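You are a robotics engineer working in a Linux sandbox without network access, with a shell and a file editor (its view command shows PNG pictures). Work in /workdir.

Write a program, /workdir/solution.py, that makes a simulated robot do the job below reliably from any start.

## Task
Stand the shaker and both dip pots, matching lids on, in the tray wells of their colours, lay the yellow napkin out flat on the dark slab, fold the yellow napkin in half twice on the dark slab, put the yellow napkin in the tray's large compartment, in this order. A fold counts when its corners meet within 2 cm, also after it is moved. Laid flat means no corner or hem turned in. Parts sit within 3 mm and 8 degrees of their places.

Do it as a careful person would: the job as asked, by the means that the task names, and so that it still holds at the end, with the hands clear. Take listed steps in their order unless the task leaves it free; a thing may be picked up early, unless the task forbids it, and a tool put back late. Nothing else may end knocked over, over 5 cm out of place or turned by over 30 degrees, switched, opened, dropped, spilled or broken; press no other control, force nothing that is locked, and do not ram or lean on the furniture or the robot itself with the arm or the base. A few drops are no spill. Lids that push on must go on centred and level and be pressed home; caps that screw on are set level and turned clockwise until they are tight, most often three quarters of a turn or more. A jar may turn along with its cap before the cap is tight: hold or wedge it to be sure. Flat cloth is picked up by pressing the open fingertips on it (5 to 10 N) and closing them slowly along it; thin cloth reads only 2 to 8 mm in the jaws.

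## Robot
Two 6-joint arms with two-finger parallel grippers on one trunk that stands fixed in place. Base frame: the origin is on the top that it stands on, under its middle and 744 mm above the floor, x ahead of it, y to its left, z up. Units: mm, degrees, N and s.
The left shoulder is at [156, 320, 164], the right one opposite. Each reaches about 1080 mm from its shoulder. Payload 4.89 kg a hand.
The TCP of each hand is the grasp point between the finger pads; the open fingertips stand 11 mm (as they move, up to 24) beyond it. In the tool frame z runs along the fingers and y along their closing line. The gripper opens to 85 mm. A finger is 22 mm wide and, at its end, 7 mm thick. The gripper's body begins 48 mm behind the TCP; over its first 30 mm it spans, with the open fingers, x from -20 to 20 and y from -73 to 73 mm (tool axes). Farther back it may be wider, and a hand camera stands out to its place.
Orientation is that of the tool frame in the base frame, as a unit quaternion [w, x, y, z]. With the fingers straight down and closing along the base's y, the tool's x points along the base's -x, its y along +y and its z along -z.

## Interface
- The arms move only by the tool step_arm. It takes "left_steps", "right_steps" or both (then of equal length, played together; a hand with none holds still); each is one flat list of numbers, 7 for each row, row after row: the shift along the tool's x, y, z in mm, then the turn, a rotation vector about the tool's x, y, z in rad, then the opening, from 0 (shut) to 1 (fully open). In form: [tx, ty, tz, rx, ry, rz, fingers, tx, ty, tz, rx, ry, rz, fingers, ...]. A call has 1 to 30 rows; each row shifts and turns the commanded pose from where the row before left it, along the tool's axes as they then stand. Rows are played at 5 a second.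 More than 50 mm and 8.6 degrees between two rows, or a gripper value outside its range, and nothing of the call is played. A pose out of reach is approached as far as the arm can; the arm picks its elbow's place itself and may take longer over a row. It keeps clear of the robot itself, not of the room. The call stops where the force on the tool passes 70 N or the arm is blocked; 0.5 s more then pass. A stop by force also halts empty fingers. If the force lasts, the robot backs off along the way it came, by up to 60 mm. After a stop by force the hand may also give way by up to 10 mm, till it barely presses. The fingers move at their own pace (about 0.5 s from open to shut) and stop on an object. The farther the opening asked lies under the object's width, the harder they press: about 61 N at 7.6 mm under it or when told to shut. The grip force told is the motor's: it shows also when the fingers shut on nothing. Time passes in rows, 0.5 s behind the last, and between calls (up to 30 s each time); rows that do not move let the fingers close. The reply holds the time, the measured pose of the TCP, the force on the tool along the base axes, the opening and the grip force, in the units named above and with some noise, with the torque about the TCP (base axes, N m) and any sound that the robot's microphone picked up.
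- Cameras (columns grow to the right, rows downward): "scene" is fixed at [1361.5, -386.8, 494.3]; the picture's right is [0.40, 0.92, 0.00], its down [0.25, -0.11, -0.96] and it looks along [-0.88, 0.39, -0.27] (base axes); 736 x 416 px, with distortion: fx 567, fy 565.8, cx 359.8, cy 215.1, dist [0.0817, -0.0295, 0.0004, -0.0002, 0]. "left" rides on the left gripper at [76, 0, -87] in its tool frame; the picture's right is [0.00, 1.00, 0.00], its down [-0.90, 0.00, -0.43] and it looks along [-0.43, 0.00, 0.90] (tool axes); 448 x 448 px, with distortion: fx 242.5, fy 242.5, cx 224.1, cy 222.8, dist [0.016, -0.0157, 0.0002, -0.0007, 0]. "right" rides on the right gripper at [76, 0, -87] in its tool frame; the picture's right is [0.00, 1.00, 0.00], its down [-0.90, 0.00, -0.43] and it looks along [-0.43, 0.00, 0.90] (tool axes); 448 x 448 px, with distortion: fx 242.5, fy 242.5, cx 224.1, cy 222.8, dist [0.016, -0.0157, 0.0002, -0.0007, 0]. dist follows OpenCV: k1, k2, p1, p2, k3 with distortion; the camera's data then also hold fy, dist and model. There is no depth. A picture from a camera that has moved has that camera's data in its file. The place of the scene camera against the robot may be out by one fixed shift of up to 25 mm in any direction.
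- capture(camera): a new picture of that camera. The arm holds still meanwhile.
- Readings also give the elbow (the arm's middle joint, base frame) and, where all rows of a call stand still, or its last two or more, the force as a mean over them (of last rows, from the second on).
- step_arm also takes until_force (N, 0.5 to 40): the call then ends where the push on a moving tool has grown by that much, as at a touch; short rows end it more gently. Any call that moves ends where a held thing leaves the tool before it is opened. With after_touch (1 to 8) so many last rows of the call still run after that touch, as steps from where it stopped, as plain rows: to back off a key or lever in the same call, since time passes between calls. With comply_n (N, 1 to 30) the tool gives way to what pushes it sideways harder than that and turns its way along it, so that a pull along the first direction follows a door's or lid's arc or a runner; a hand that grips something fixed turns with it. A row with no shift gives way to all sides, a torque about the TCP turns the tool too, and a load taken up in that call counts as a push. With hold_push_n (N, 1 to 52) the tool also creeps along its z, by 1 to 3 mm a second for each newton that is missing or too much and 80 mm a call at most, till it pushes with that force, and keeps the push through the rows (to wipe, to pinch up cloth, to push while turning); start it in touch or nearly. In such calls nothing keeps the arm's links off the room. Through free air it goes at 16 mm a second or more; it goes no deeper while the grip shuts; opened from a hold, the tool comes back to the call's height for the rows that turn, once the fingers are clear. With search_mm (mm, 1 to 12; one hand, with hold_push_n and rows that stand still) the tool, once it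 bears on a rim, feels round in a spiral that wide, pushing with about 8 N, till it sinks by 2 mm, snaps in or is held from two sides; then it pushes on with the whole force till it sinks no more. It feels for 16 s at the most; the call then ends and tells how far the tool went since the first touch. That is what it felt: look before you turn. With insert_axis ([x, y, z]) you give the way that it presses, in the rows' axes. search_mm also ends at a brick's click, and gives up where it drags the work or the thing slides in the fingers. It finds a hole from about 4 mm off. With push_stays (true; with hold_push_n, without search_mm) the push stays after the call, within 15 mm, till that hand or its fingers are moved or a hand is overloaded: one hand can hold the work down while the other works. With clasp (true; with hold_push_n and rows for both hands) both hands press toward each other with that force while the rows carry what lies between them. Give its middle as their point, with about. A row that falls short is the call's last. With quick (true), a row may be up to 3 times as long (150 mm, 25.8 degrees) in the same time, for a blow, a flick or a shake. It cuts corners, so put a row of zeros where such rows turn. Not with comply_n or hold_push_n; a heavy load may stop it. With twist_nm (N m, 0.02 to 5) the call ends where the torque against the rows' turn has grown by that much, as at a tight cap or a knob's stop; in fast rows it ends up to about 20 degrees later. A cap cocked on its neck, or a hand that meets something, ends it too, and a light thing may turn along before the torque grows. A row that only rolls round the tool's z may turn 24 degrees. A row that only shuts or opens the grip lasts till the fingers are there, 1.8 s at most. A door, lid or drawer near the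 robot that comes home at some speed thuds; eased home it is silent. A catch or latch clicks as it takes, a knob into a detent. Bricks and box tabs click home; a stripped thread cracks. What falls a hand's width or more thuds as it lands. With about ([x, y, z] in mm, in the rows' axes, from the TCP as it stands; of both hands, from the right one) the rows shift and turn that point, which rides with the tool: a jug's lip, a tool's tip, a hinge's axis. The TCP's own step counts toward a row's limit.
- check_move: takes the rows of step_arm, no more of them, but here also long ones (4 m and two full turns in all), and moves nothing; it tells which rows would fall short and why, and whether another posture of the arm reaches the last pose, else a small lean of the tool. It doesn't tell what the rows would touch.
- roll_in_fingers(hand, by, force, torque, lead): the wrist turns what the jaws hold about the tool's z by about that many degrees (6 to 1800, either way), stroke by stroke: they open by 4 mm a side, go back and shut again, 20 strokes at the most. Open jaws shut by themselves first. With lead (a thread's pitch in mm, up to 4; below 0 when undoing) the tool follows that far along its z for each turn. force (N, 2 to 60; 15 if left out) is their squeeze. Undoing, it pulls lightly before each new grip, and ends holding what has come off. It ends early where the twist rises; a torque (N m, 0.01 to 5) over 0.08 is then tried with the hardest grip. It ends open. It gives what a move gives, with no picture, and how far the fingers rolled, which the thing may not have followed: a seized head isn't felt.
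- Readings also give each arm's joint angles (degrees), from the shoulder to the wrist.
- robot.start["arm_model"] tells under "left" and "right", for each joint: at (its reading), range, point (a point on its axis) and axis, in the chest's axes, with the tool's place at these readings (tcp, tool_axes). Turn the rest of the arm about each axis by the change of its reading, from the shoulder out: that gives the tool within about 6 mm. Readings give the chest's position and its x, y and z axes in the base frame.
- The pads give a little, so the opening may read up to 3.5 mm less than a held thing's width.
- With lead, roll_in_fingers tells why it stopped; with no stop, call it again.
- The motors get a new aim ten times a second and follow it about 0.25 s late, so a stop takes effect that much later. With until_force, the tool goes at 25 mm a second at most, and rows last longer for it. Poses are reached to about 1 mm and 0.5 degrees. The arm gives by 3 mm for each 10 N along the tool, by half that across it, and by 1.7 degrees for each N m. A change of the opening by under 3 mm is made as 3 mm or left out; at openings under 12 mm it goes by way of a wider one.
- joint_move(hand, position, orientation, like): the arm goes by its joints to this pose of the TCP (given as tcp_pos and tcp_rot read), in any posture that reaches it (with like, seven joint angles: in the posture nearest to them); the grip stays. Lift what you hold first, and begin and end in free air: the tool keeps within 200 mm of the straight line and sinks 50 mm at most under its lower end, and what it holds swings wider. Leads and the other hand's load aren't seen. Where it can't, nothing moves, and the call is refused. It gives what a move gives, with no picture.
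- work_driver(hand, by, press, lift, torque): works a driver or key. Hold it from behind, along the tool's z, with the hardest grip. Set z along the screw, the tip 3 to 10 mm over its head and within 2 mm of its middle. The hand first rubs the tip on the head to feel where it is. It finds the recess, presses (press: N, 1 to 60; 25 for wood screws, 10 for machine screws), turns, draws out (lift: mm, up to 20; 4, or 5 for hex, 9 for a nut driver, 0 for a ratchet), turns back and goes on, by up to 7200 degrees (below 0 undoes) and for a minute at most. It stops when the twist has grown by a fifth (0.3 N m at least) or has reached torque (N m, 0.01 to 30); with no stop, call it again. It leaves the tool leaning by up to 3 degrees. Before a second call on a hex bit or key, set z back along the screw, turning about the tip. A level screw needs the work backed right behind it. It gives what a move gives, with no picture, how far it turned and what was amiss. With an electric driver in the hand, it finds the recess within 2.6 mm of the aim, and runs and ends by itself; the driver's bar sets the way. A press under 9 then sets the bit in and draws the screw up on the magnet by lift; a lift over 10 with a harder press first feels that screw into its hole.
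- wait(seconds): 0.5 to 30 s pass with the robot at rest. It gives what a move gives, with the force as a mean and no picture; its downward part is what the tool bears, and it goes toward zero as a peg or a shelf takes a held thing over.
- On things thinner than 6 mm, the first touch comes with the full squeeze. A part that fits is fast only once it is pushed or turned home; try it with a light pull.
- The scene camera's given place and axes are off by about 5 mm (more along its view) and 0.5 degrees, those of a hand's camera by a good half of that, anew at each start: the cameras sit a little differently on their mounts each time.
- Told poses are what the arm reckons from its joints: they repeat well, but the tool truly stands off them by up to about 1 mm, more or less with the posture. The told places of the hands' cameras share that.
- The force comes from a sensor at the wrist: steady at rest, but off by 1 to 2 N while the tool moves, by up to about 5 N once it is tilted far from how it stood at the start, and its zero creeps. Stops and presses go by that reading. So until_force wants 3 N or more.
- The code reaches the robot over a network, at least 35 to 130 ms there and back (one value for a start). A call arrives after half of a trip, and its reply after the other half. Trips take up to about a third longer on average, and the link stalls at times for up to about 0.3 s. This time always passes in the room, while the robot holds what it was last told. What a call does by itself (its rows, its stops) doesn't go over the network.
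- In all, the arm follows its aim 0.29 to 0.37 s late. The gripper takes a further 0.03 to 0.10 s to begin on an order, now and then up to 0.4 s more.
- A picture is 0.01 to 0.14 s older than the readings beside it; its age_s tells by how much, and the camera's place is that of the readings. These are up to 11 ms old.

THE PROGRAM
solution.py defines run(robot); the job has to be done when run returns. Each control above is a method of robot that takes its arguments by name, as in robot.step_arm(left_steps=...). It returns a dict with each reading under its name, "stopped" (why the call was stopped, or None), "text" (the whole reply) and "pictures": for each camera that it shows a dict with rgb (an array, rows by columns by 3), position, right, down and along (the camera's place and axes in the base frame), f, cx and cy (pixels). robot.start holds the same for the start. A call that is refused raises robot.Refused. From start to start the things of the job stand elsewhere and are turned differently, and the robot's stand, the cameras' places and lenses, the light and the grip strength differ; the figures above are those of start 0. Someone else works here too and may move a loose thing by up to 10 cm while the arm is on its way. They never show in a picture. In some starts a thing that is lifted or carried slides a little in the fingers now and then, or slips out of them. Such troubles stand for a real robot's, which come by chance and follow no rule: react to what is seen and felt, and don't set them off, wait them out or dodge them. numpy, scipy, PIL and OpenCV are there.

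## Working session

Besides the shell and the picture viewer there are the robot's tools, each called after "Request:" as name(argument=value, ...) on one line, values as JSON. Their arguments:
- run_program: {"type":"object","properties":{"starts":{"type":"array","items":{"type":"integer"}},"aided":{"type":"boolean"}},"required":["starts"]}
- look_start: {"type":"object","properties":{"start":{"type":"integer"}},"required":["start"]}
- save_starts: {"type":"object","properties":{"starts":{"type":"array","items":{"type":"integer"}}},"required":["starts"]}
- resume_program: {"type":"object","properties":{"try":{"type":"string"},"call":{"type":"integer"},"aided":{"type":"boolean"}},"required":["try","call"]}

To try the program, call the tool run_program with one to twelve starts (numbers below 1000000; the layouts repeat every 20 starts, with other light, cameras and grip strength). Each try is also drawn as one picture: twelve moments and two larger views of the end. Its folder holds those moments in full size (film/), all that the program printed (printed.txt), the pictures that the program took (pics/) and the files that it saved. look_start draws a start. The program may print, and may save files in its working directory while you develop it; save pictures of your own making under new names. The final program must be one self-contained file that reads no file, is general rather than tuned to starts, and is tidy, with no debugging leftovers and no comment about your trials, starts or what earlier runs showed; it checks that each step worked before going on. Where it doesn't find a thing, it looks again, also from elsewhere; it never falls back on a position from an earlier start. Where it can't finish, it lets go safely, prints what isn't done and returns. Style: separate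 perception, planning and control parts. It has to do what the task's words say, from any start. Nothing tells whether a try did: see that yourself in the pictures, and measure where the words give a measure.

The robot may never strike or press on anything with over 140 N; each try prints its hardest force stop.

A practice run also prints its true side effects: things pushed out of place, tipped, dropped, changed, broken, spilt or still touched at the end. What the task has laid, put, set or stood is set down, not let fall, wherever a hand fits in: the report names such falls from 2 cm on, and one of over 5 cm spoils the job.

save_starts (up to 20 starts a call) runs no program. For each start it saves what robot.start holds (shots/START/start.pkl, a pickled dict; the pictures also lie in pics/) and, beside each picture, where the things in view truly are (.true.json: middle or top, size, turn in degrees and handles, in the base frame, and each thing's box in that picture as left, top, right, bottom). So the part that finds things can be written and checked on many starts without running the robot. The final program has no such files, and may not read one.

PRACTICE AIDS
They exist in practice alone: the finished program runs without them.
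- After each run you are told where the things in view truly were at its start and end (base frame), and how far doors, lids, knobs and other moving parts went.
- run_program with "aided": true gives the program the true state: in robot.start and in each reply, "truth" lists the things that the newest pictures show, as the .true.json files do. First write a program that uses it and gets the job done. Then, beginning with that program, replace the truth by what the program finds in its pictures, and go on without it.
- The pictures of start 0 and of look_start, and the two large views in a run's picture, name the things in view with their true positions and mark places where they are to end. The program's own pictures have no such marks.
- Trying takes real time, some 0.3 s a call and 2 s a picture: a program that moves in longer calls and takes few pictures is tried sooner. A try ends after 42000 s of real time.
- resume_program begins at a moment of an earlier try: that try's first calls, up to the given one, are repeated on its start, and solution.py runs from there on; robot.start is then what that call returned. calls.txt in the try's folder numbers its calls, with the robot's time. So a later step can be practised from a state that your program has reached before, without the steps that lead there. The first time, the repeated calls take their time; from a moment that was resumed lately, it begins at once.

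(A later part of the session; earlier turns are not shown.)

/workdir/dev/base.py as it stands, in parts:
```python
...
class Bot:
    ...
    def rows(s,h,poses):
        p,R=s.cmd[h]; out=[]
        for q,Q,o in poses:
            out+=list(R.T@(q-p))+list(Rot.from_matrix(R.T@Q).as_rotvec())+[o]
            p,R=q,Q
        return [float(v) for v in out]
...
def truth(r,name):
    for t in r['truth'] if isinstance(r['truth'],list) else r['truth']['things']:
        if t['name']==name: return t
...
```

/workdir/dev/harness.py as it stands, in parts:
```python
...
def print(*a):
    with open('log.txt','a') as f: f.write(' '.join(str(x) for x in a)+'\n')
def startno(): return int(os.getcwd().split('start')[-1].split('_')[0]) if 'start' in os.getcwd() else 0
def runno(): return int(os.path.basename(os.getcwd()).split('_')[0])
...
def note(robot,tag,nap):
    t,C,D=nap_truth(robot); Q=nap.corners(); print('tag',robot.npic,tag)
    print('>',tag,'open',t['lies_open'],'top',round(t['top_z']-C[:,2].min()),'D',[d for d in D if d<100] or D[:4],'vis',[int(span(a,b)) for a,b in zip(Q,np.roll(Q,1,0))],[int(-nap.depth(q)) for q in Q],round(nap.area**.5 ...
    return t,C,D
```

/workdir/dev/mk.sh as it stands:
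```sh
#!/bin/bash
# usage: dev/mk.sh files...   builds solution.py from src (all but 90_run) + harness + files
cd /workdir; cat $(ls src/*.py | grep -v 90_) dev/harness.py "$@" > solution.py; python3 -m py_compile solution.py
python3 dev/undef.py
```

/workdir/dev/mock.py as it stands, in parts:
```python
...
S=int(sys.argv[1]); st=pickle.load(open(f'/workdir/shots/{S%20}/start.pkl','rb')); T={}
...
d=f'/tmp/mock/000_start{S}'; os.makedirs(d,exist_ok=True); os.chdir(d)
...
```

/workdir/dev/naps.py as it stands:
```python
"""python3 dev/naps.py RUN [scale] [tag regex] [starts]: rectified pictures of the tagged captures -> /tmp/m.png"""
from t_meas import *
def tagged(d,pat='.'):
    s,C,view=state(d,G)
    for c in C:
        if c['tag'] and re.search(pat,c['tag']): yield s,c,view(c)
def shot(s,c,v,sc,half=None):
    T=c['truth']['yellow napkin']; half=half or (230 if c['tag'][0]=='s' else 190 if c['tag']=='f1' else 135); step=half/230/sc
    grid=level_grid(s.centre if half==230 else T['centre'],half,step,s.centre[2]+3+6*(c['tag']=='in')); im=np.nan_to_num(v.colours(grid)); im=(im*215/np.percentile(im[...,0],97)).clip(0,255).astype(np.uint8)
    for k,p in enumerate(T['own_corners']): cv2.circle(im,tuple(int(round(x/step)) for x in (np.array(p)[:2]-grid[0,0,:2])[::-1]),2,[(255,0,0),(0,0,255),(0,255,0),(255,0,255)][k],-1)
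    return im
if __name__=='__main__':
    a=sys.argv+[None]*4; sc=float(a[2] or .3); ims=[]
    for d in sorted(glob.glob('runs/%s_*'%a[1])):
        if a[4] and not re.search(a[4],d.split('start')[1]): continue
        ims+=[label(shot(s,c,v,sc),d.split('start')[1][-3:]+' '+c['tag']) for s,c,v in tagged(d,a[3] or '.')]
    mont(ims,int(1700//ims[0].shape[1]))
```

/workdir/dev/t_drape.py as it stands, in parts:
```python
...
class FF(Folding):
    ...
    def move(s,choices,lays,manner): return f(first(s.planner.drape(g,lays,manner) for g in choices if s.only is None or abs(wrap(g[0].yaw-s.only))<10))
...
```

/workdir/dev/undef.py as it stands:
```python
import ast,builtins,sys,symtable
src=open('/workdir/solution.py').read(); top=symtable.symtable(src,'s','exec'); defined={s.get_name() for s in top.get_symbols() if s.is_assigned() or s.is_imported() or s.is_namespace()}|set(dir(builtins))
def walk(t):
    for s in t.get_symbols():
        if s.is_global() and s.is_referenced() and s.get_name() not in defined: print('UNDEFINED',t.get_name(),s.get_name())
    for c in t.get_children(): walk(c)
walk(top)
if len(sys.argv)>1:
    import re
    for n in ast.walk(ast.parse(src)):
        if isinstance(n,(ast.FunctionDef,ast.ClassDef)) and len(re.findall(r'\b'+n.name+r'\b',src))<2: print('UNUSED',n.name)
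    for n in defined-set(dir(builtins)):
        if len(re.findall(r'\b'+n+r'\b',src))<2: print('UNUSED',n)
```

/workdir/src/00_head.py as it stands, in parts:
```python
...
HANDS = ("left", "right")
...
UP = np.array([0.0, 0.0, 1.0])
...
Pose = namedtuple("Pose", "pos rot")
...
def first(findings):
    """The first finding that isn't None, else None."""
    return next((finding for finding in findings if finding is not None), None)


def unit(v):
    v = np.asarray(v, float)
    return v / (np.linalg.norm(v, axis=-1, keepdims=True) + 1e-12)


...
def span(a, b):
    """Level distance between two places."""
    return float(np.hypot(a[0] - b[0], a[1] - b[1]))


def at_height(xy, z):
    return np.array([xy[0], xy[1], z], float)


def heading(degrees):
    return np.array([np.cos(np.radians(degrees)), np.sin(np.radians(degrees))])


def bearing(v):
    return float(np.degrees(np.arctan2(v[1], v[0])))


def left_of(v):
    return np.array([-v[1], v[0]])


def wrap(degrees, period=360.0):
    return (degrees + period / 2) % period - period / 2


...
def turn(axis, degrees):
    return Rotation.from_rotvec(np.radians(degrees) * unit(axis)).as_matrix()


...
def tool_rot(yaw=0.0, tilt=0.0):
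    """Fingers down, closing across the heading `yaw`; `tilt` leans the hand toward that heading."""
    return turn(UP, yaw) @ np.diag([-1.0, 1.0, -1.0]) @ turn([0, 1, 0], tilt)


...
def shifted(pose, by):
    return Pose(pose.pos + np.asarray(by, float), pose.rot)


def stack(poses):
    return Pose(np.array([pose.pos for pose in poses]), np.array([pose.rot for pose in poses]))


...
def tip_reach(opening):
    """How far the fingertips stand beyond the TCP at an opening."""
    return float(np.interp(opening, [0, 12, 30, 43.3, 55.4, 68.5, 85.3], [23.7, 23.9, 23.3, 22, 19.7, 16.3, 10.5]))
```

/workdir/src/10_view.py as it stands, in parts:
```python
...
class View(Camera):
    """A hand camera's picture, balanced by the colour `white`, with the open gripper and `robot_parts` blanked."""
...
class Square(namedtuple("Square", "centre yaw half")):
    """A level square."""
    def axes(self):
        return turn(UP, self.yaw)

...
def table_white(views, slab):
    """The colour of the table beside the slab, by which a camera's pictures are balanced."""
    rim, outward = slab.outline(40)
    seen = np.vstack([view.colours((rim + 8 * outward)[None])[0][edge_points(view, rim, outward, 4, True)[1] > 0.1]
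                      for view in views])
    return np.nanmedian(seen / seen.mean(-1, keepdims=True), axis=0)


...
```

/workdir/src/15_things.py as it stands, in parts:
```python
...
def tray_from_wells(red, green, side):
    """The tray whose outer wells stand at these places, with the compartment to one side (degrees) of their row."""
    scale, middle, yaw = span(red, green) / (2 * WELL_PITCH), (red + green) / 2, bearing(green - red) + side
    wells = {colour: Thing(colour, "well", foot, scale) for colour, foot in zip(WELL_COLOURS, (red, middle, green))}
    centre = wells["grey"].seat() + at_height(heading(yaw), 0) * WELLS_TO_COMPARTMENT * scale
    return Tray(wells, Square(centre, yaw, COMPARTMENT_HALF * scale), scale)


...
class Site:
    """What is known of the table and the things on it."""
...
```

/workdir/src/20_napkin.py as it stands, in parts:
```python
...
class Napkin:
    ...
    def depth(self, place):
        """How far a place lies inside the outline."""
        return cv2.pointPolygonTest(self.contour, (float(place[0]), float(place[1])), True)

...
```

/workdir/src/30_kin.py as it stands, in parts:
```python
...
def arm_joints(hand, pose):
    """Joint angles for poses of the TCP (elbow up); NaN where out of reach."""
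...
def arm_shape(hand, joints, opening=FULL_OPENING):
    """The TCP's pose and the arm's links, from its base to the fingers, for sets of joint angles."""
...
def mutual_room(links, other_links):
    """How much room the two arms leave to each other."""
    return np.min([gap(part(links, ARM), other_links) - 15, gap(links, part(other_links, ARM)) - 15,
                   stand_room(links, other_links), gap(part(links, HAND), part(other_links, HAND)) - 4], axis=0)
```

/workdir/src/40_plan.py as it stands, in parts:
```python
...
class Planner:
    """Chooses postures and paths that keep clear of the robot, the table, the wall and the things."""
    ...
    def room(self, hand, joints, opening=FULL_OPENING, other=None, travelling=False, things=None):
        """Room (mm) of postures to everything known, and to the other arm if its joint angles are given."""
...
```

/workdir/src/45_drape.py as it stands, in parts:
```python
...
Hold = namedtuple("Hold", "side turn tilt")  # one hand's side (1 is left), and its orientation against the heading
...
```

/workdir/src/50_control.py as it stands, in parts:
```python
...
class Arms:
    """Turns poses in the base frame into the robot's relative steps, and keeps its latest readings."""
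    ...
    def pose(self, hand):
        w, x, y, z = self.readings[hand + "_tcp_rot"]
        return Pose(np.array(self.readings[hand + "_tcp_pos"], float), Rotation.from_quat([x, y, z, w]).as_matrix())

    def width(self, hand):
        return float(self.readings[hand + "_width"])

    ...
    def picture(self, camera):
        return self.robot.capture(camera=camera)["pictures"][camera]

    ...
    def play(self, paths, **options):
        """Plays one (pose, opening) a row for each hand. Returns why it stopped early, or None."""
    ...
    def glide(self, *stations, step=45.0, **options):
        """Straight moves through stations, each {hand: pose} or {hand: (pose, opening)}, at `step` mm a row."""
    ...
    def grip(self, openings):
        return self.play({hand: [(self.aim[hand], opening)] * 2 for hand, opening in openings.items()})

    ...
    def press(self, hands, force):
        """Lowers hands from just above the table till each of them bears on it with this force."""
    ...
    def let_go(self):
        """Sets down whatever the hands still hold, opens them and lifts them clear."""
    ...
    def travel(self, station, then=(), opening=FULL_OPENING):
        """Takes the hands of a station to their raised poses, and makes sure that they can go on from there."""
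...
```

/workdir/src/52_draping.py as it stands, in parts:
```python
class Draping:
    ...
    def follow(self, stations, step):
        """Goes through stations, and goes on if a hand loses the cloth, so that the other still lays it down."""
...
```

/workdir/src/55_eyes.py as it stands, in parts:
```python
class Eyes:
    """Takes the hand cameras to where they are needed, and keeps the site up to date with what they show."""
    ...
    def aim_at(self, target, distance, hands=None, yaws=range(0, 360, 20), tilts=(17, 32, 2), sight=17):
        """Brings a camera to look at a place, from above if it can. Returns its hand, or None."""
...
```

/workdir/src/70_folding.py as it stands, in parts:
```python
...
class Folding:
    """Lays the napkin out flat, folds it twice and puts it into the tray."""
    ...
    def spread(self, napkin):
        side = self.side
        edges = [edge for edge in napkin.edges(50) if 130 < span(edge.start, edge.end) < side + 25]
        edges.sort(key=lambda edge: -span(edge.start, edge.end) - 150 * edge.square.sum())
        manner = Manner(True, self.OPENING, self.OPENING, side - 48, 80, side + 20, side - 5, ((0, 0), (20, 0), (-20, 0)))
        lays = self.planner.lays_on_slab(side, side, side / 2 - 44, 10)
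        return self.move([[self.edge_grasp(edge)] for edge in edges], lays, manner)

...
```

View /tmp/m.png

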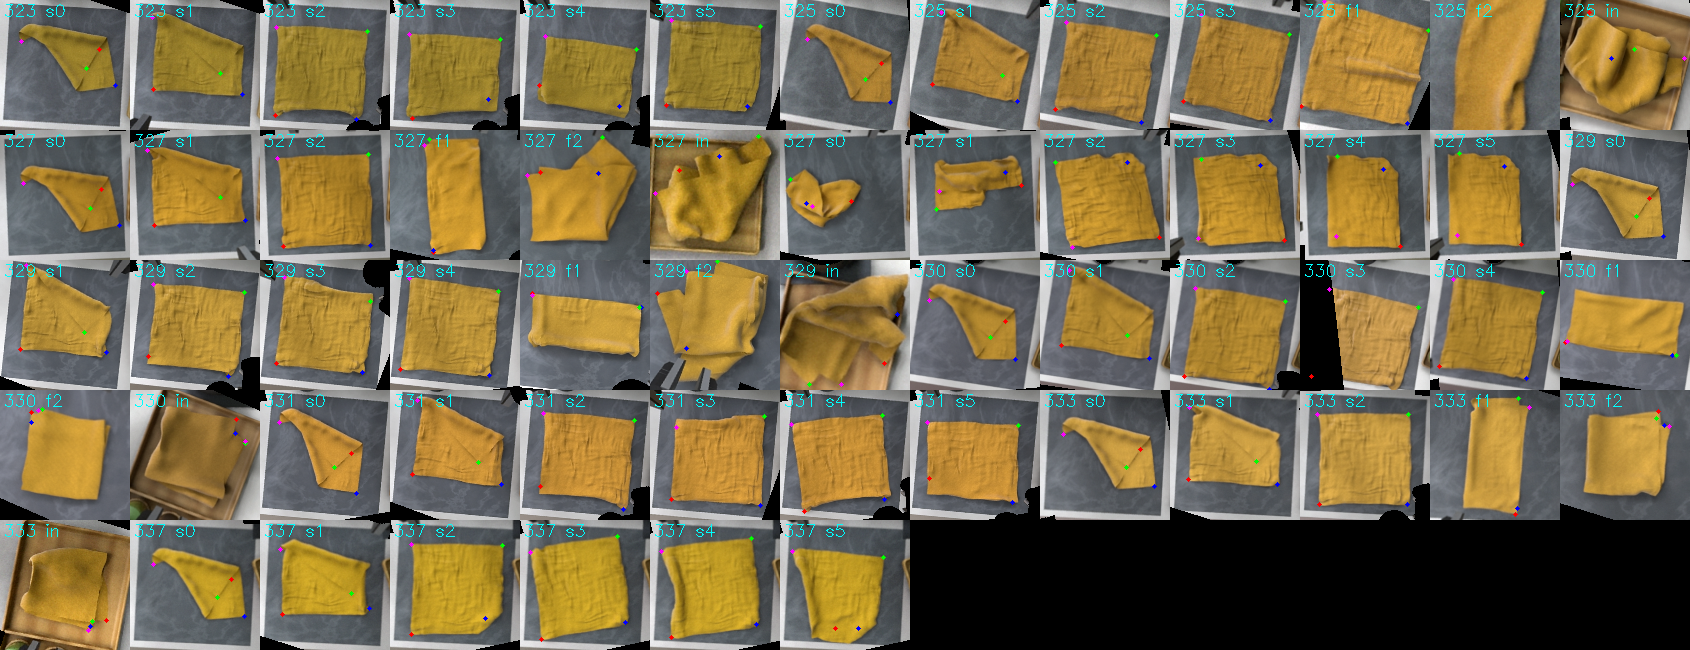

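```bash
cd /workdir && cat > dev/clog.sh <<'EOF'
#!/bin/bash
cd /workdir; for d in runs/$1_*${2}; do echo "== ${d#*start}"; sed -n '/^tag/,$p' $d/log.txt | grep -vE "^  #|^tag|^RIGID|^real|^held True" | sed -E 's/[][(),{}]//g; s/'"'"'//g; s/ +/ /g; s/drape //; s/open //' | cut -c1-140 | awk '/^>/{print; next}{printf "%s|",$0}'; echo; done
EOF
chmod +x dev/clog.sh; dev/clog.sh 022 | cut -c1-170; python3 dev/naps.py 022 0.6 's2|f1|f2' '323|327|329|330|333|337' 2>&1 | tail -3
```

```text
== 323
> s0 0.44 top 26 D 80 vis 326 275 299 175 32 146 4 1 206
-260 74 87 0 0 r -15 l -15|taut 74 1|> s1 0.7 top 31 D 109 244 258 314 vis 329 276 315 175 9 5 4 1 267
-5 141 -3 0 0 l 0 r 0|taut 141 12|> s2 0.9 top 20 D 290 316 318 325 vis 310 299 317 282 6 -2 3 1 305
-1 142 -3 0 0 l 0 r 0|taut 142 2|> s3 0.83 top 20 D 219 281 300 325 vis 314 299 322 243 5 3 2 2 293
1 143 -3 0 0 l 0 r 0|taut 143 8|> s4 0.74 top 20 D 174 212 296 324 vis 316 232 319 243 3 1 10 1 275
-188 144 177 0 0 r 0 l 15|taut 144 5|> s5 0.93 top 15 D 289 290 305 319 vis 316 309 325 302 3 10 30 3 311

== 325
> s0 0.43 top 26 D 79 vis 327 276 288 175 30 136 4 3 207
89 73 80 0 0 l -15 r -15|taut 73 7|> s1 0.69 top 33 D 108 249 260 308 vis 335 277 305 179 12 3 4 3 267
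-13 128 -10 0 0 l 0 r 0|taut 128 7|> s2 0.92 top 20 D 311 312 314 323 vis 310 293 318 313 3 -2 5 2 310
81 142 80 0 0 l 0 r 0|taut 142 3|> s3 0.96 top 9 D 311 315 316 321 vis 315 307 313 321 4 0 5 2 315
166 143 170 0 35 r 0 l 15|held False|> f1 0.91 top 23 D 281 316 317 319 vis 316 312 316 290 5 4 5 1 309
76 137 80 0 35 r 0 l 0|> f2 0.47 top 35 D 12 13 vis 170 320 127 320 9 4 0 13 219
83 0 -15 0 35 l 0|> in 0.31 top 47 D 52 vis 234 113 203 212 12 10 49 31 166
-146 0 170 0 0 l -15|held False|TROUBLE the napkin isnt to be seen|
== 327
> s0 0.44 top 25 D 80 vis 375 386 110 172 73 0 3 2 205
-258 73 92 0 0 l 0 r 30|taut 73 6|> s1 0.72 top 29 D 120 255 269 310 vis 183 332 282 313 3 15 4 4 272
2 142 2 0 0 l -30 r 0|taut 142 2|> s2 0.97 top 7 D 310 313 323 323 vis 315 315 319 315 3 4 1 4 317
92 145 92 0 35 r 0 l 0|> f1 0.5 top 22 D 6 22 vis 318 153 337 162 1 14 6 11 227
4 65 2 0 35 l -15 r -15|> f2 0.32 top 28 D 28 76 vis 255 281 134 151 89 -3 0 0 180
-15 0 -4 20 20 l 15|> in 0.31 top 36 D 70 89 92 vis 204 152 124 258 12 16 4 37 167
-134 0 -88 0 0 l 15|> s0 0.31 top 50 D 24 vis 330 66 146 272 3 12 9 74 174
-168 92 -178 0 0 r 0 l 0|taut 92 19|> s1 0.4 top 36 D 67 73 vis 151 294 154 323 10 -1 5 56 200
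8 137 12 0 0 l -15 r 0|taut 137 15|> s2 0.93 top 16 D 258 288 309 310 vis 312 300 312 324 26 1 10 1 310
-81 131 -88 0 0 l 15 r 15|taut 131 7|> s3 0.86 top 26 D 214 280 286 307 vis 309 284 315 290 29 2 14 0 300
-83 137 -88 0 0 l 0 r 0|taut 137 8|> s4 0.77 top 27 D 170 230 282 287 vis 310 248 324 252 28 8 2 0 280
-89 145 -88 0 0 l 0 r 15|taut 145 3|> s5 0.76 top 17 D 166 229 284 294 vis 313 248 319 251 28 8 0 1 279

== 329
> s0 0.43 top 25 D 79 vis 327 272 297 174 32 144 4 2 206
-265 73 84 0 0 l -15 r -15|taut 73 3|> s1 0.7 top 24 D 107 239 300 309 vis 340 296 297 169 2 2 5 14 268
-7 132 -6 0 0 l 0 r 0|taut 132 8|> s2 0.86 top 15 D 256 292 307 323 vis 308 287 322 287 4 0 13 1 301
-186 142 174 0 0 r 0 l 0|taut 142 2|> s3 0.9 top 19 D 253 310 311 319 vis 318 319 320 269 8 3 8 -2 306
-97 143 -96 0 0 l 0 r 0|taut 143 8|> s4 0.97 top 14 D 302 318 322 325 vis 318 320 319 312 5 -2 7 2 318
-8 145 -6 0 35 l 0 r 0|> f1 0.47 top 27 D 5 6 vis 319 142 316 151 2 -2 4 7 216
-92 60 -96 0 35 r 0 l -30| check left hand would fall short: row 19 row 19: the arm would meet the other arm; short by 11.0 mm and 0.0 degrees; another posture of the|no 
116 0 -102 0 35 l 15|> in 0.38 top 61 D 67 vis 267 356 166 83 28 59 3 -7 189
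4 0 -6 0 0 l 15|TROUBLE the napkin isnt to be seen|
== 330
> s0 0.43 top 26 D 80 vis 376 397 96 172 74 1 2 2 206
-269 74 81 0 0 l -15 r -15|taut 74 1|> s1 0.69 top 33 D 111 240 268 313 vis 330 283 313 172 13 2 9 7 266
-11 134 -9 0 0 l 0 r 0|taut 134 5|> s2 0.95 top 15 D 304 315 318 324 vis 309 317 317 301 6 1 6 1 312
-6 141 -9 0 0 l 0 r 0|taut 141 3|> s3 0.94 top 15 D 301 315 316 324 vis 311 319 318 297 6 -1 9 3 312
-103 143 -99 0 0 l 0 r 15|taut 143 6|> s4 0.95 top 13 D 314 315 315 321 vis 312 314 313 310 11 -6 6 1 314
170 142 171 0 35 r 0 l 15|> f1 0.5 top 14 D 6 14 vis 316 154 320 157 -2 9 3 2 223
80 64 -9 0 35 l -15 r -15|> f2 0.26 top 31 D 9 17 20 26 29 36 vis 162 173 159 163 10 3 6 3 164
-8 0 -111 0 35 l 15|> in 0.28 top 26 D 6 25 29 31 49 55 vis 176 152 158 191 0 2 3 36 165
119 0 -39 0 0 l -30|held False|TROUBLE the napkin isnt to be seen|
== 331
> s0 0.43 top 25 D 79 vis 330 280 276 173 35 127 3 2 206
83 73 85 0 0 l 0 r -30|taut 73 4|> s1 0.68 top 28 D 113 239 265 312 vis 320 278 313 179 10 1 9 0 265
-10 133 -5 0 0 l 0 r 0|taut 133 5|> s2 0.88 top 14 D 261 310 320 326 vis 311 290 316 283 4 0 0 1 303
-186 144 175 0 0 r 0 l 15|taut 144 8|> s3 0.91 top 18 D 257 316 318 319 vis 314 272 320 321 0 3 1 5 306
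-3 144 5 0 0 l 0 r 0|taut 144 5|> s4 0.89 top 17 D 290 300 311 324 vis 284 320 292 311 1 11 -4 -1 304
4 142 -5 0 0 l 0 r 0|taut 142 6|> s5 0.82 top 26 D 199 274 307 324 vis 319 257 318 273 10 -1 1 0 291

== 333
> s0 0.43 top 26 D 79 vis 328 279 291 176 29 137 4 3 209
-264 75 87 0 0 l -15 r -15|taut 75 3|> s1 0.7 top 27 D 113 249 259 307 vis 326 280 324 185 20 6 11 1 270
-5 135 -3 0 0 l 0 r 0|taut 135 4|> s2 0.97 top 7 D 315 320 322 323 vis 317 317 324 322 4 3 7 4 321
-91 146 -93 0 35 r 0 l 15|> f1 0.51 top 19 D 18 40 vis 157 317 159 338 1 0 3 23 227
-4 65 -3 0 35 l -15 r -15|> f2 0.26 top 23 D 10 15 22 31 32 39 vis 171 157 159 174 0 5 8 22 163
-3 0 -101 0 35 l 0|> in 0.24 top 40 D 9 11 20 29 35 42 vis 140 125 182 179 6 4 28 10 151
41 0 -3 0 0 l 0|held False|TROUBLE the napkin isnt to be seen|
== 337
> s0 0.43 top 26 D 80 vis 352 325 183 173 51 40 3 2 206
-264 73 87 0 0 l 0 r -30|taut 73 5|> s1 0.64 top 24 D 83 vis 304 270 295 180 26 1 3 -4 257
-1 132 -3 0 0 l 0 r 0|taut 132 2|> s2 0.94 top 16 D 266 270 318 325 vis 312 318 319 314 0 2 51 4 312
-92 145 -83 0 0 l -15 r 0|taut 145 3|> s3 0.96 top 16 D 306 309 314 316 vis 315 309 324 321 2 12 -2 22 316
-83 142 -83 0 0 l -15 r 0|taut 142 4|> s4 0.93 top 25 D 308 308 308 325 vis 316 312 323 281 2 8 -4 21 311
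-72 144 -83 0 0 l -15 r 0|taut 144 5|> s5 0.78 top 20 D 80 vis 319 341 193 313 10 6 53 2 282
```

View /tmp/m.png

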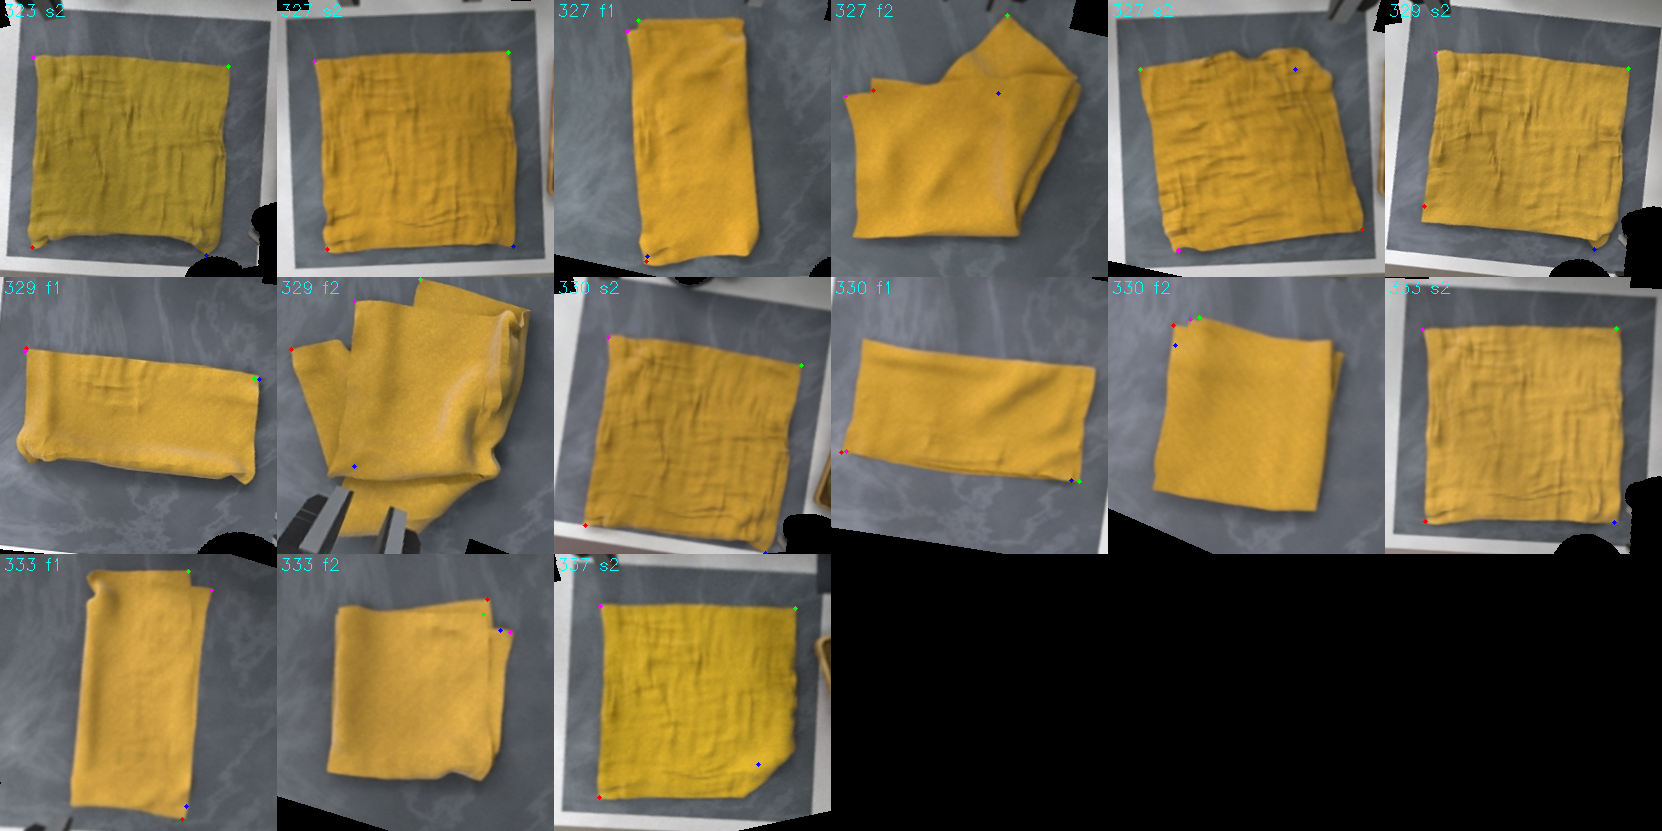

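```bash
cd /workdir
cat > dev/x.py <<'EOF'
import json
def true_site(T):
    sl=T['dark slab']; S=np.array(sl['top'],float); site=Site(); site.level=S[2]; site.slab=Square(S,sl['yaw']+90,210); n=site.slab.axes()[:,1]; site.wall=(n,n@S+636)
    tr=T['bamboo tasting tray']; sc=tr['size'][1]/322; A=turn(UP,tr['yaw']); site.tray=tray_from_wells(*[at_height(tr['centre'],S[2])+A@[k*74.5,114.4,0]*sc for k in(-1,1)],-90)
    return site
MOCK='mock' in os.getcwd()
def quick_eyes(robot):
    eyes=Eyes(Arms(robot,Planner(true_site(robot.truth)))); sl=eyes.site.slab
    for h in HANDS:
        eyes.aim_at(sl.centre,450,[h]); eyes.whites[h]=table_white([View(eyes.arms.picture(h))],sl) if not MOCK else 1.0
    pickle.dump((tuple(sl),eyes.mounts,eyes.whites),open('eyes.pk','wb')); return eyes
def record(**k):
    with open('rec.jsonl','a') as f: f.write(json.dumps(k,default=lambda a:np.round(a,1).tolist())+'\n')
def corners(robot): return np.array(robot.truth['yellow napkin']['own_corners'],float)
def H(y): return at_height(heading(y),0)
class Way:
    """named stances (x,y,z,yaw,half,lean,splay); twist turns the closing axis outward"""
    def __init__(s,twist=0): s.names=[]; s.rows=[]; s.twist=twist; s.holds=None; s.dhalf=0
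    def add(s,name,p,yaw,half,lean=0,splay=0,n=1):
        if s.rows: yaw=s.rows[-1][3]+wrap(yaw-s.rows[-1][3])
        r=np.array([*p,yaw,half,lean,splay],float); new=list(np.linspace(s.rows[-1],r,n+1)[1:]) if n>1 else [r]
        s.rows+=new; s.names+=[name]*len(new); return s
    def poses(s,hold,opening=0.):
        R=np.array(s.rows); rots=Rotation.from_euler('ZYX',R[:,[3,5,6]]*[1,1,-hold.side],degrees=True).as_matrix()@tool_rot(hold.turn+(hold.side or 1)*s.twist,hold.tilt)
        tips=R[:,:3]+np.c_[(hold.side*(R[:,4]+s.dhalf)*heading(R[:,3]+90)).T,abs(rots[:,2,:2])@[11,7]]
        return Pose(tips-tip_reach(opening)*rots[...,2],rots)
    def st(s,name,opening=0.):
        P={h:s.poses(k,opening) for h,k in s.holds.items()}
        return [{h:(Pose(p.pos[i],p.rot[i]),opening) for h,p in P.items()} for i,n in enumerate(s.names) if name is None or n==name]
    def plan(s,pl,tilts=(0,)):
        def alone(hand,side):
            holds=[Hold(side,*w) for w in itertools.product((90,-90),tilts)]; Q=arm_joints(hand,stack([s.poses(k) for k in holds])); rooms=pl.room(hand,Q,25).min(-1)
            return [(k,arm_shape(hand,q,25)[1],r) for k,q,r in zip(holds,Q,rooms) if r>1 and abs(np.diff(q,axis=0)).max()<100]
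        opts=[]
        for hands in(HANDS,HANDS[::-1]):
            if s.rows[0][4]==0: opts+=[(r,{hands[0]:k}) for k,L,r in alone(hands[0],0)]
            else: opts+=[(min(a[2],b[2],mutual_room(a[1],b[1]).min()),dict(zip(hands,(a[0],b[0])))) for a,b in itertools.product(alone(hands[0],1),alone(hands[1],-1))]
        opts=[(min(r,20)-sum(abs(k.tilt) for k in h.values()),h) for r,h in opts if r>1]
        if opts: s.holds=max(opts,key=lambda o:o[0])[1]; return s
class Lab:
    def __init__(s,robot):
        s.r=robot; s.eyes=quick_eyes(robot); s.a=s.eyes.arms; s.pl=s.eyes.planner; s.site=s.eyes.site; s.sl=s.site.slab; s.F=Folding(s.eyes); s.D=s.F.draping; s.rng=np.random.default_rng(startno()+runno()*1000)
    def look(s,tag,reach=225):
        nap=s.F.look(reach); note(s.r,tag,nap); return nap
    def reach(s,w,op):
        hover,*later=[{h:p for h,(p,_) in x.items()} for x in w.st(None,op)]
        s.a.travel(hover,later[:30],20); s.a.move(*w.st('reach',op),step=30)
    def pinch(s,w,op,slide=0,force=5,hands=None,steps=1):
        """slide: the hand moves by this much outward (along the closing axis) while it shuts"""
        a=s.a; hands=hands or list(w.holds); a.press(hands,force); yaw=w.rows[0][3]
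        def row(h,o,t): return shifted(a.aim[h],-(tip_reach(op*(1-t))-tip_reach(op))*a.aim[h].rot[:,2]+t*slide*H(yaw+(w.holds[h].side or 1)*w.twist)),o
        a.play({h:[row(h,op*(1-k/steps),k/steps) for k in range(1,steps)]+[row(h,0,1-.2/steps),row(h,0,1)] for h in hands})
    def peek(s,w,tag):
        """wrist pictures; nearest true corner against each fingertip as (forward, outward, up)"""
        out=[]
        for h,k in w.holds.items():
            s.a.picture(h); print('tag',s.r.npic,'w'+tag); p=s.a.pose(h); tip=p.pos+23.7*p.rot[:,2]; C=corners(s.r)-tip; c=C[np.linalg.norm(C,axis=1).argmin()]
            out.append(c@turn(UP,w.rows[-1][3])*[1,k.side or 1,1])
        return out
    def taut(s,w,most=20,back=3):
        a=s.a; left=H(w.rows[-1][3]+90); b={h:a.aim[h] for h in w.holds}
        a.glide({h:shifted(b[h],most*k.side*left) for h,k in w.holds.items()},step=2,until_force=3)
        g=np.mean([k.side*left@(a.aim[h].pos-b[h].pos) for h,k in w.holds.items()]); w.dhalf+=g-back; return g
    def good_hems(s,nap):
        C=corners(s.r)[:,:2]; out=[]
        for i in range(4):
            j=(i+1)%4; a,b=(i,j) if left_of(C[j]-C[i])@(nap.centre-C[i])>0 else (j,i); u=unit(C[b]-C[a])
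            if span(C[a],C[b])>308 and all(-6<nap.depth(p)<7 for p in(C[a],C[b],C[a]+40*u,C[b]-40*u)): out.append((span(C[a],C[b]),a,b))
        return [o[1:] for o in sorted(out,reverse=True)]
EOF
cat > dev/e31.py <<'EOF'
# grip: twist, opening, centre (back from hem, in from side), slide
GR={'G0':(0,38,27,14,0),'G1':(0,42,13,13,-21),'G2':(0,28,6,13,-14),'G3':(0,30,10,13,15),'G4':(90,38,9,25,0),'G5':(45,48,11.3,11.3,-24),'G6':(-45,34,19,19,0)}
def trial(L,a,b,g,e):
    tw,op,back,ins,slide=GR[g]; A=L.a; sl=L.sl; C=corners(L.r); u=unit((C[b]-C[a])[:2]); yaw=bearing(u)-90; half=span(C[a],C[b])/2-ins
    m=at_height((C[a]+C[b])/2,sl.centre[2])-back*H(yaw); m2=m+slide*np.cos(np.radians(tw))*H(yaw); half2=half+slide*np.sin(np.radians(tw))
    hang=322-{'G0':48,'G1':36,'G2':22,'G3':27,'G4':20,'G5':30,'G6':25}[g]
    def way(y):
        end=sl.centre+12*sl.axes()[:,0]+(hang-160)*H(y); f=H(y); w=Way(tw); lean={'E2':35,'E4':-25}.get(e,0)
        w.add('reach',m+145*UP,yaw,half+15).add('reach',m+45*UP,yaw,half).add('reach',m+5*UP,yaw,half).add('up',m2+20*UP,yaw,half2).add('lift',m2+80*UP,yaw,half2)
        w.add('lift',end-(hang+40)*f+(hang+60)*UP,y,half2,n=8).add('hang',end-(hang+40)*f+(hang+20)*UP,y,half2).add('sweep',end-(hang+30)*f+(hang+2)*UP,y,half2).add('sweep',end-(hang-30)*f+(hang-30)*UP,y,half2)
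        if e=='E1': w.add('sweep',end-10*f+50*UP,y,half2,n=2).add('sweep',end+40*UP,y,half2).add('down',end-30*f+5*UP,y,half2)
        else: w.add('sweep',end-25*f+22*UP,y,half2,lean,n=2).add('down',end+4*UP,y,half2,lean)
        w.add('out',end+{'E2':22,'E3':40,'E4':30}.get(e,20)*f+(6 if e in('E3','E4') else 30)*UP,y,half2,lean).add('leave',end+30*f+145*UP,y,half2)
        return w.plan(L.pl)
    w=first(way(y) for y in sorted(sl.yaw+np.arange(0,360,90),key=lambda y:abs(wrap(y-yaw)))[:3])
    if w is None: return False
    L.reach(w,op); L.pinch(w,op,slide); A.glide(*w.st('up'),step=12); W=[A.width(h) for h in w.holds]; rec=dict(g=g,e=e,a=a,b=b,W=W,sides=[k.side for k in w.holds.values()],C0=C)
    if min(W)<0.6:
        rec['low']=L.peek(w,g+'x'); A.glide(w.st('reach')[-1]); A.grip({h:op for h in w.holds})
    else:
        L.D.follow(w.st('lift'),30); rec['taut']=L.taut(w); L.D.follow(w.st('hang')*2,20); rec['hang']=L.peek(w,g); L.D.follow(w.st('sweep'),20); L.D.follow(w.st('down'),10); rec['down']=L.peek(w,g+e)
        f=H(w.rows[-1][3]); rec.update(end=w.rows[w.names.index('down')],W2=[A.width(h) for h in w.holds])
        if e in('E0','E1'):
            A.press(w.holds,3); d=lambda h:H(w.rows[-1][3]+w.holds[h].side*abs(tw))*(0.3 if tw<0 else 0.72)+f*(e=='E1')*0.5
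            A.play({h:[(shifted(A.aim[h],o*d(h)+(tip_reach(o)-tip_reach(0))*UP),o) for o in np.linspace(13,38,5)] for h in w.holds}); A.move({h:shifted(A.aim[h],30*UP) for h in w.holds},step=15)
        else:
            o=14 if e=='E2' else 30; A.grip({h:o for h in w.holds}) if e!='E4' else A.play({h:[(shifted(A.aim[h],6*UP),o)]*2 for h in w.holds})
            A.move({h:(shifted(p,6*UP*(e=='E4')),o) for h,(p,_) in w.st('out',o)[0].items()},step=10)
        A.move(*w.st('leave',38))
    return rec
def main(robot):
    L=Lab(robot); nap=L.look('s0'); combos=[(g,e) for e in('E0','E1','E2','E3','E4') for g in GR]; k=(startno()-340)*11
    while robot.last['time']<(900 if not MOCK else 300):
        try:
            g,e=combos[k%len(combos)]; rec=None
            for a,b in L.good_hems(nap) if not MOCK else [(1,3),(3,1)]:
                rec=trial(L,a,b,g,e)
                if rec: k+=8; break
            if not rec: L.F.spread(nap)
            nap=L.look('s'+(g+e if rec else ''))
            if rec: record(**rec,C1=corners(robot),open=robot.truth['yellow napkin']['lies_open'],top=robot.truth['yellow napkin']['top_z']-L.sl.centre[2],pic=robot.npic)
        except Trouble as t:
            print('TROUBLE',t); L.a.let_go(); k+=1; nap=L.look('sT')
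EOF
dev/mk.sh dev/x.py dev/e31.py; python3 dev/mock.py 3 runs/021_start303/cap001.pk | tail -5; grep -v "^  #" /tmp/mock/000_start3/log.txt | tail -4 | cut -c1-200; wc -l /tmp/mock/000_start3/rec.jsonl
```

```text
mock done 3 958
taut 76 20
tag 18 s
> s open 0.44 top 26 D [80] vis [325, 276, 319, 178] [30, 163, 4, 1] 209
real 16wc: /tmp/mock/000_start3/rec.jsonl: No such file or directory
```

```bash
cd /workdir && python3 - <<'EOF'
import sys; sys.path.insert(0,'dev'); from ed import *
sub('dev/x.py',"def corners(robot): return","def corners(robot):\n    if MOCK: return np.array(robot.truth['dark slab']['top'])+[[160,-160,0],[160,160,0],[-160,160,0],[-160,-160,0.]]\n    return")
sub('dev/e31.py','[(1,3),(3,1)]','[(0,1),(1,2)]'); sub('dev/e31.py',"900 if not MOCK else 300","900")
EOF
cat > dev/mt.sh <<'EOF'
#!/bin/bash
cd /workdir; rm -rf /tmp/mock/000_start3; dev/mk.sh "$@"; python3 dev/mock.py 3 runs/021_start303/cap001.pk | tail -4; grep -E "TROUBLE|Error|line " /tmp/mock/000_start3/log.txt | tail -4 | cut -c1-200; wc -l /tmp/mock/000_start3/rec.jsonl
EOF
chmod +x dev/mt.sh; grep -n "chdir\|makedirs" dev/mock.py; sed -i "s/^MOCK='mock' in os.getcwd()/import sys; MOCK='mock' in sys.argv[0]/" dev/x.py; dev/mt.sh dev/x.py dev/e31.py
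```

```text
45:d=f'/tmp/mock/000_start{S}'; os.makedirs(d,exist_ok=True); os.chdir(d)
mock done 3 958wc: /tmp/mock/000_start3/rec.jsonl: No such file or directory
```

```bash
cd /workdir && sed -i "s/^import sys; MOCK=.*/MOCK='MOCK' in os.environ/" dev/x.py; sed -i 's/python3 dev\/mock/MOCK=1 python3 dev\/mock/' dev/mt.sh; dev/mt.sh dev/x.py dev/e31.py; cut -c1-22 /tmp/mock/000_start3/rec.jsonl | tr -d '{"ge: ' | tr '\n' ' '
```

```text
mock done 3 909
17 /tmp/mock/000_start3/rec.jsonl
G3,E0, G4,E1, G5,E2, G6,E3, G0,E0, G1,E1, G2,E2, G3,E3, G4,E4, G5,E0, G6,E1, G0,E3, G1,E4, G2,E0, G3,E1, G4,E2, G5,E3, 
```

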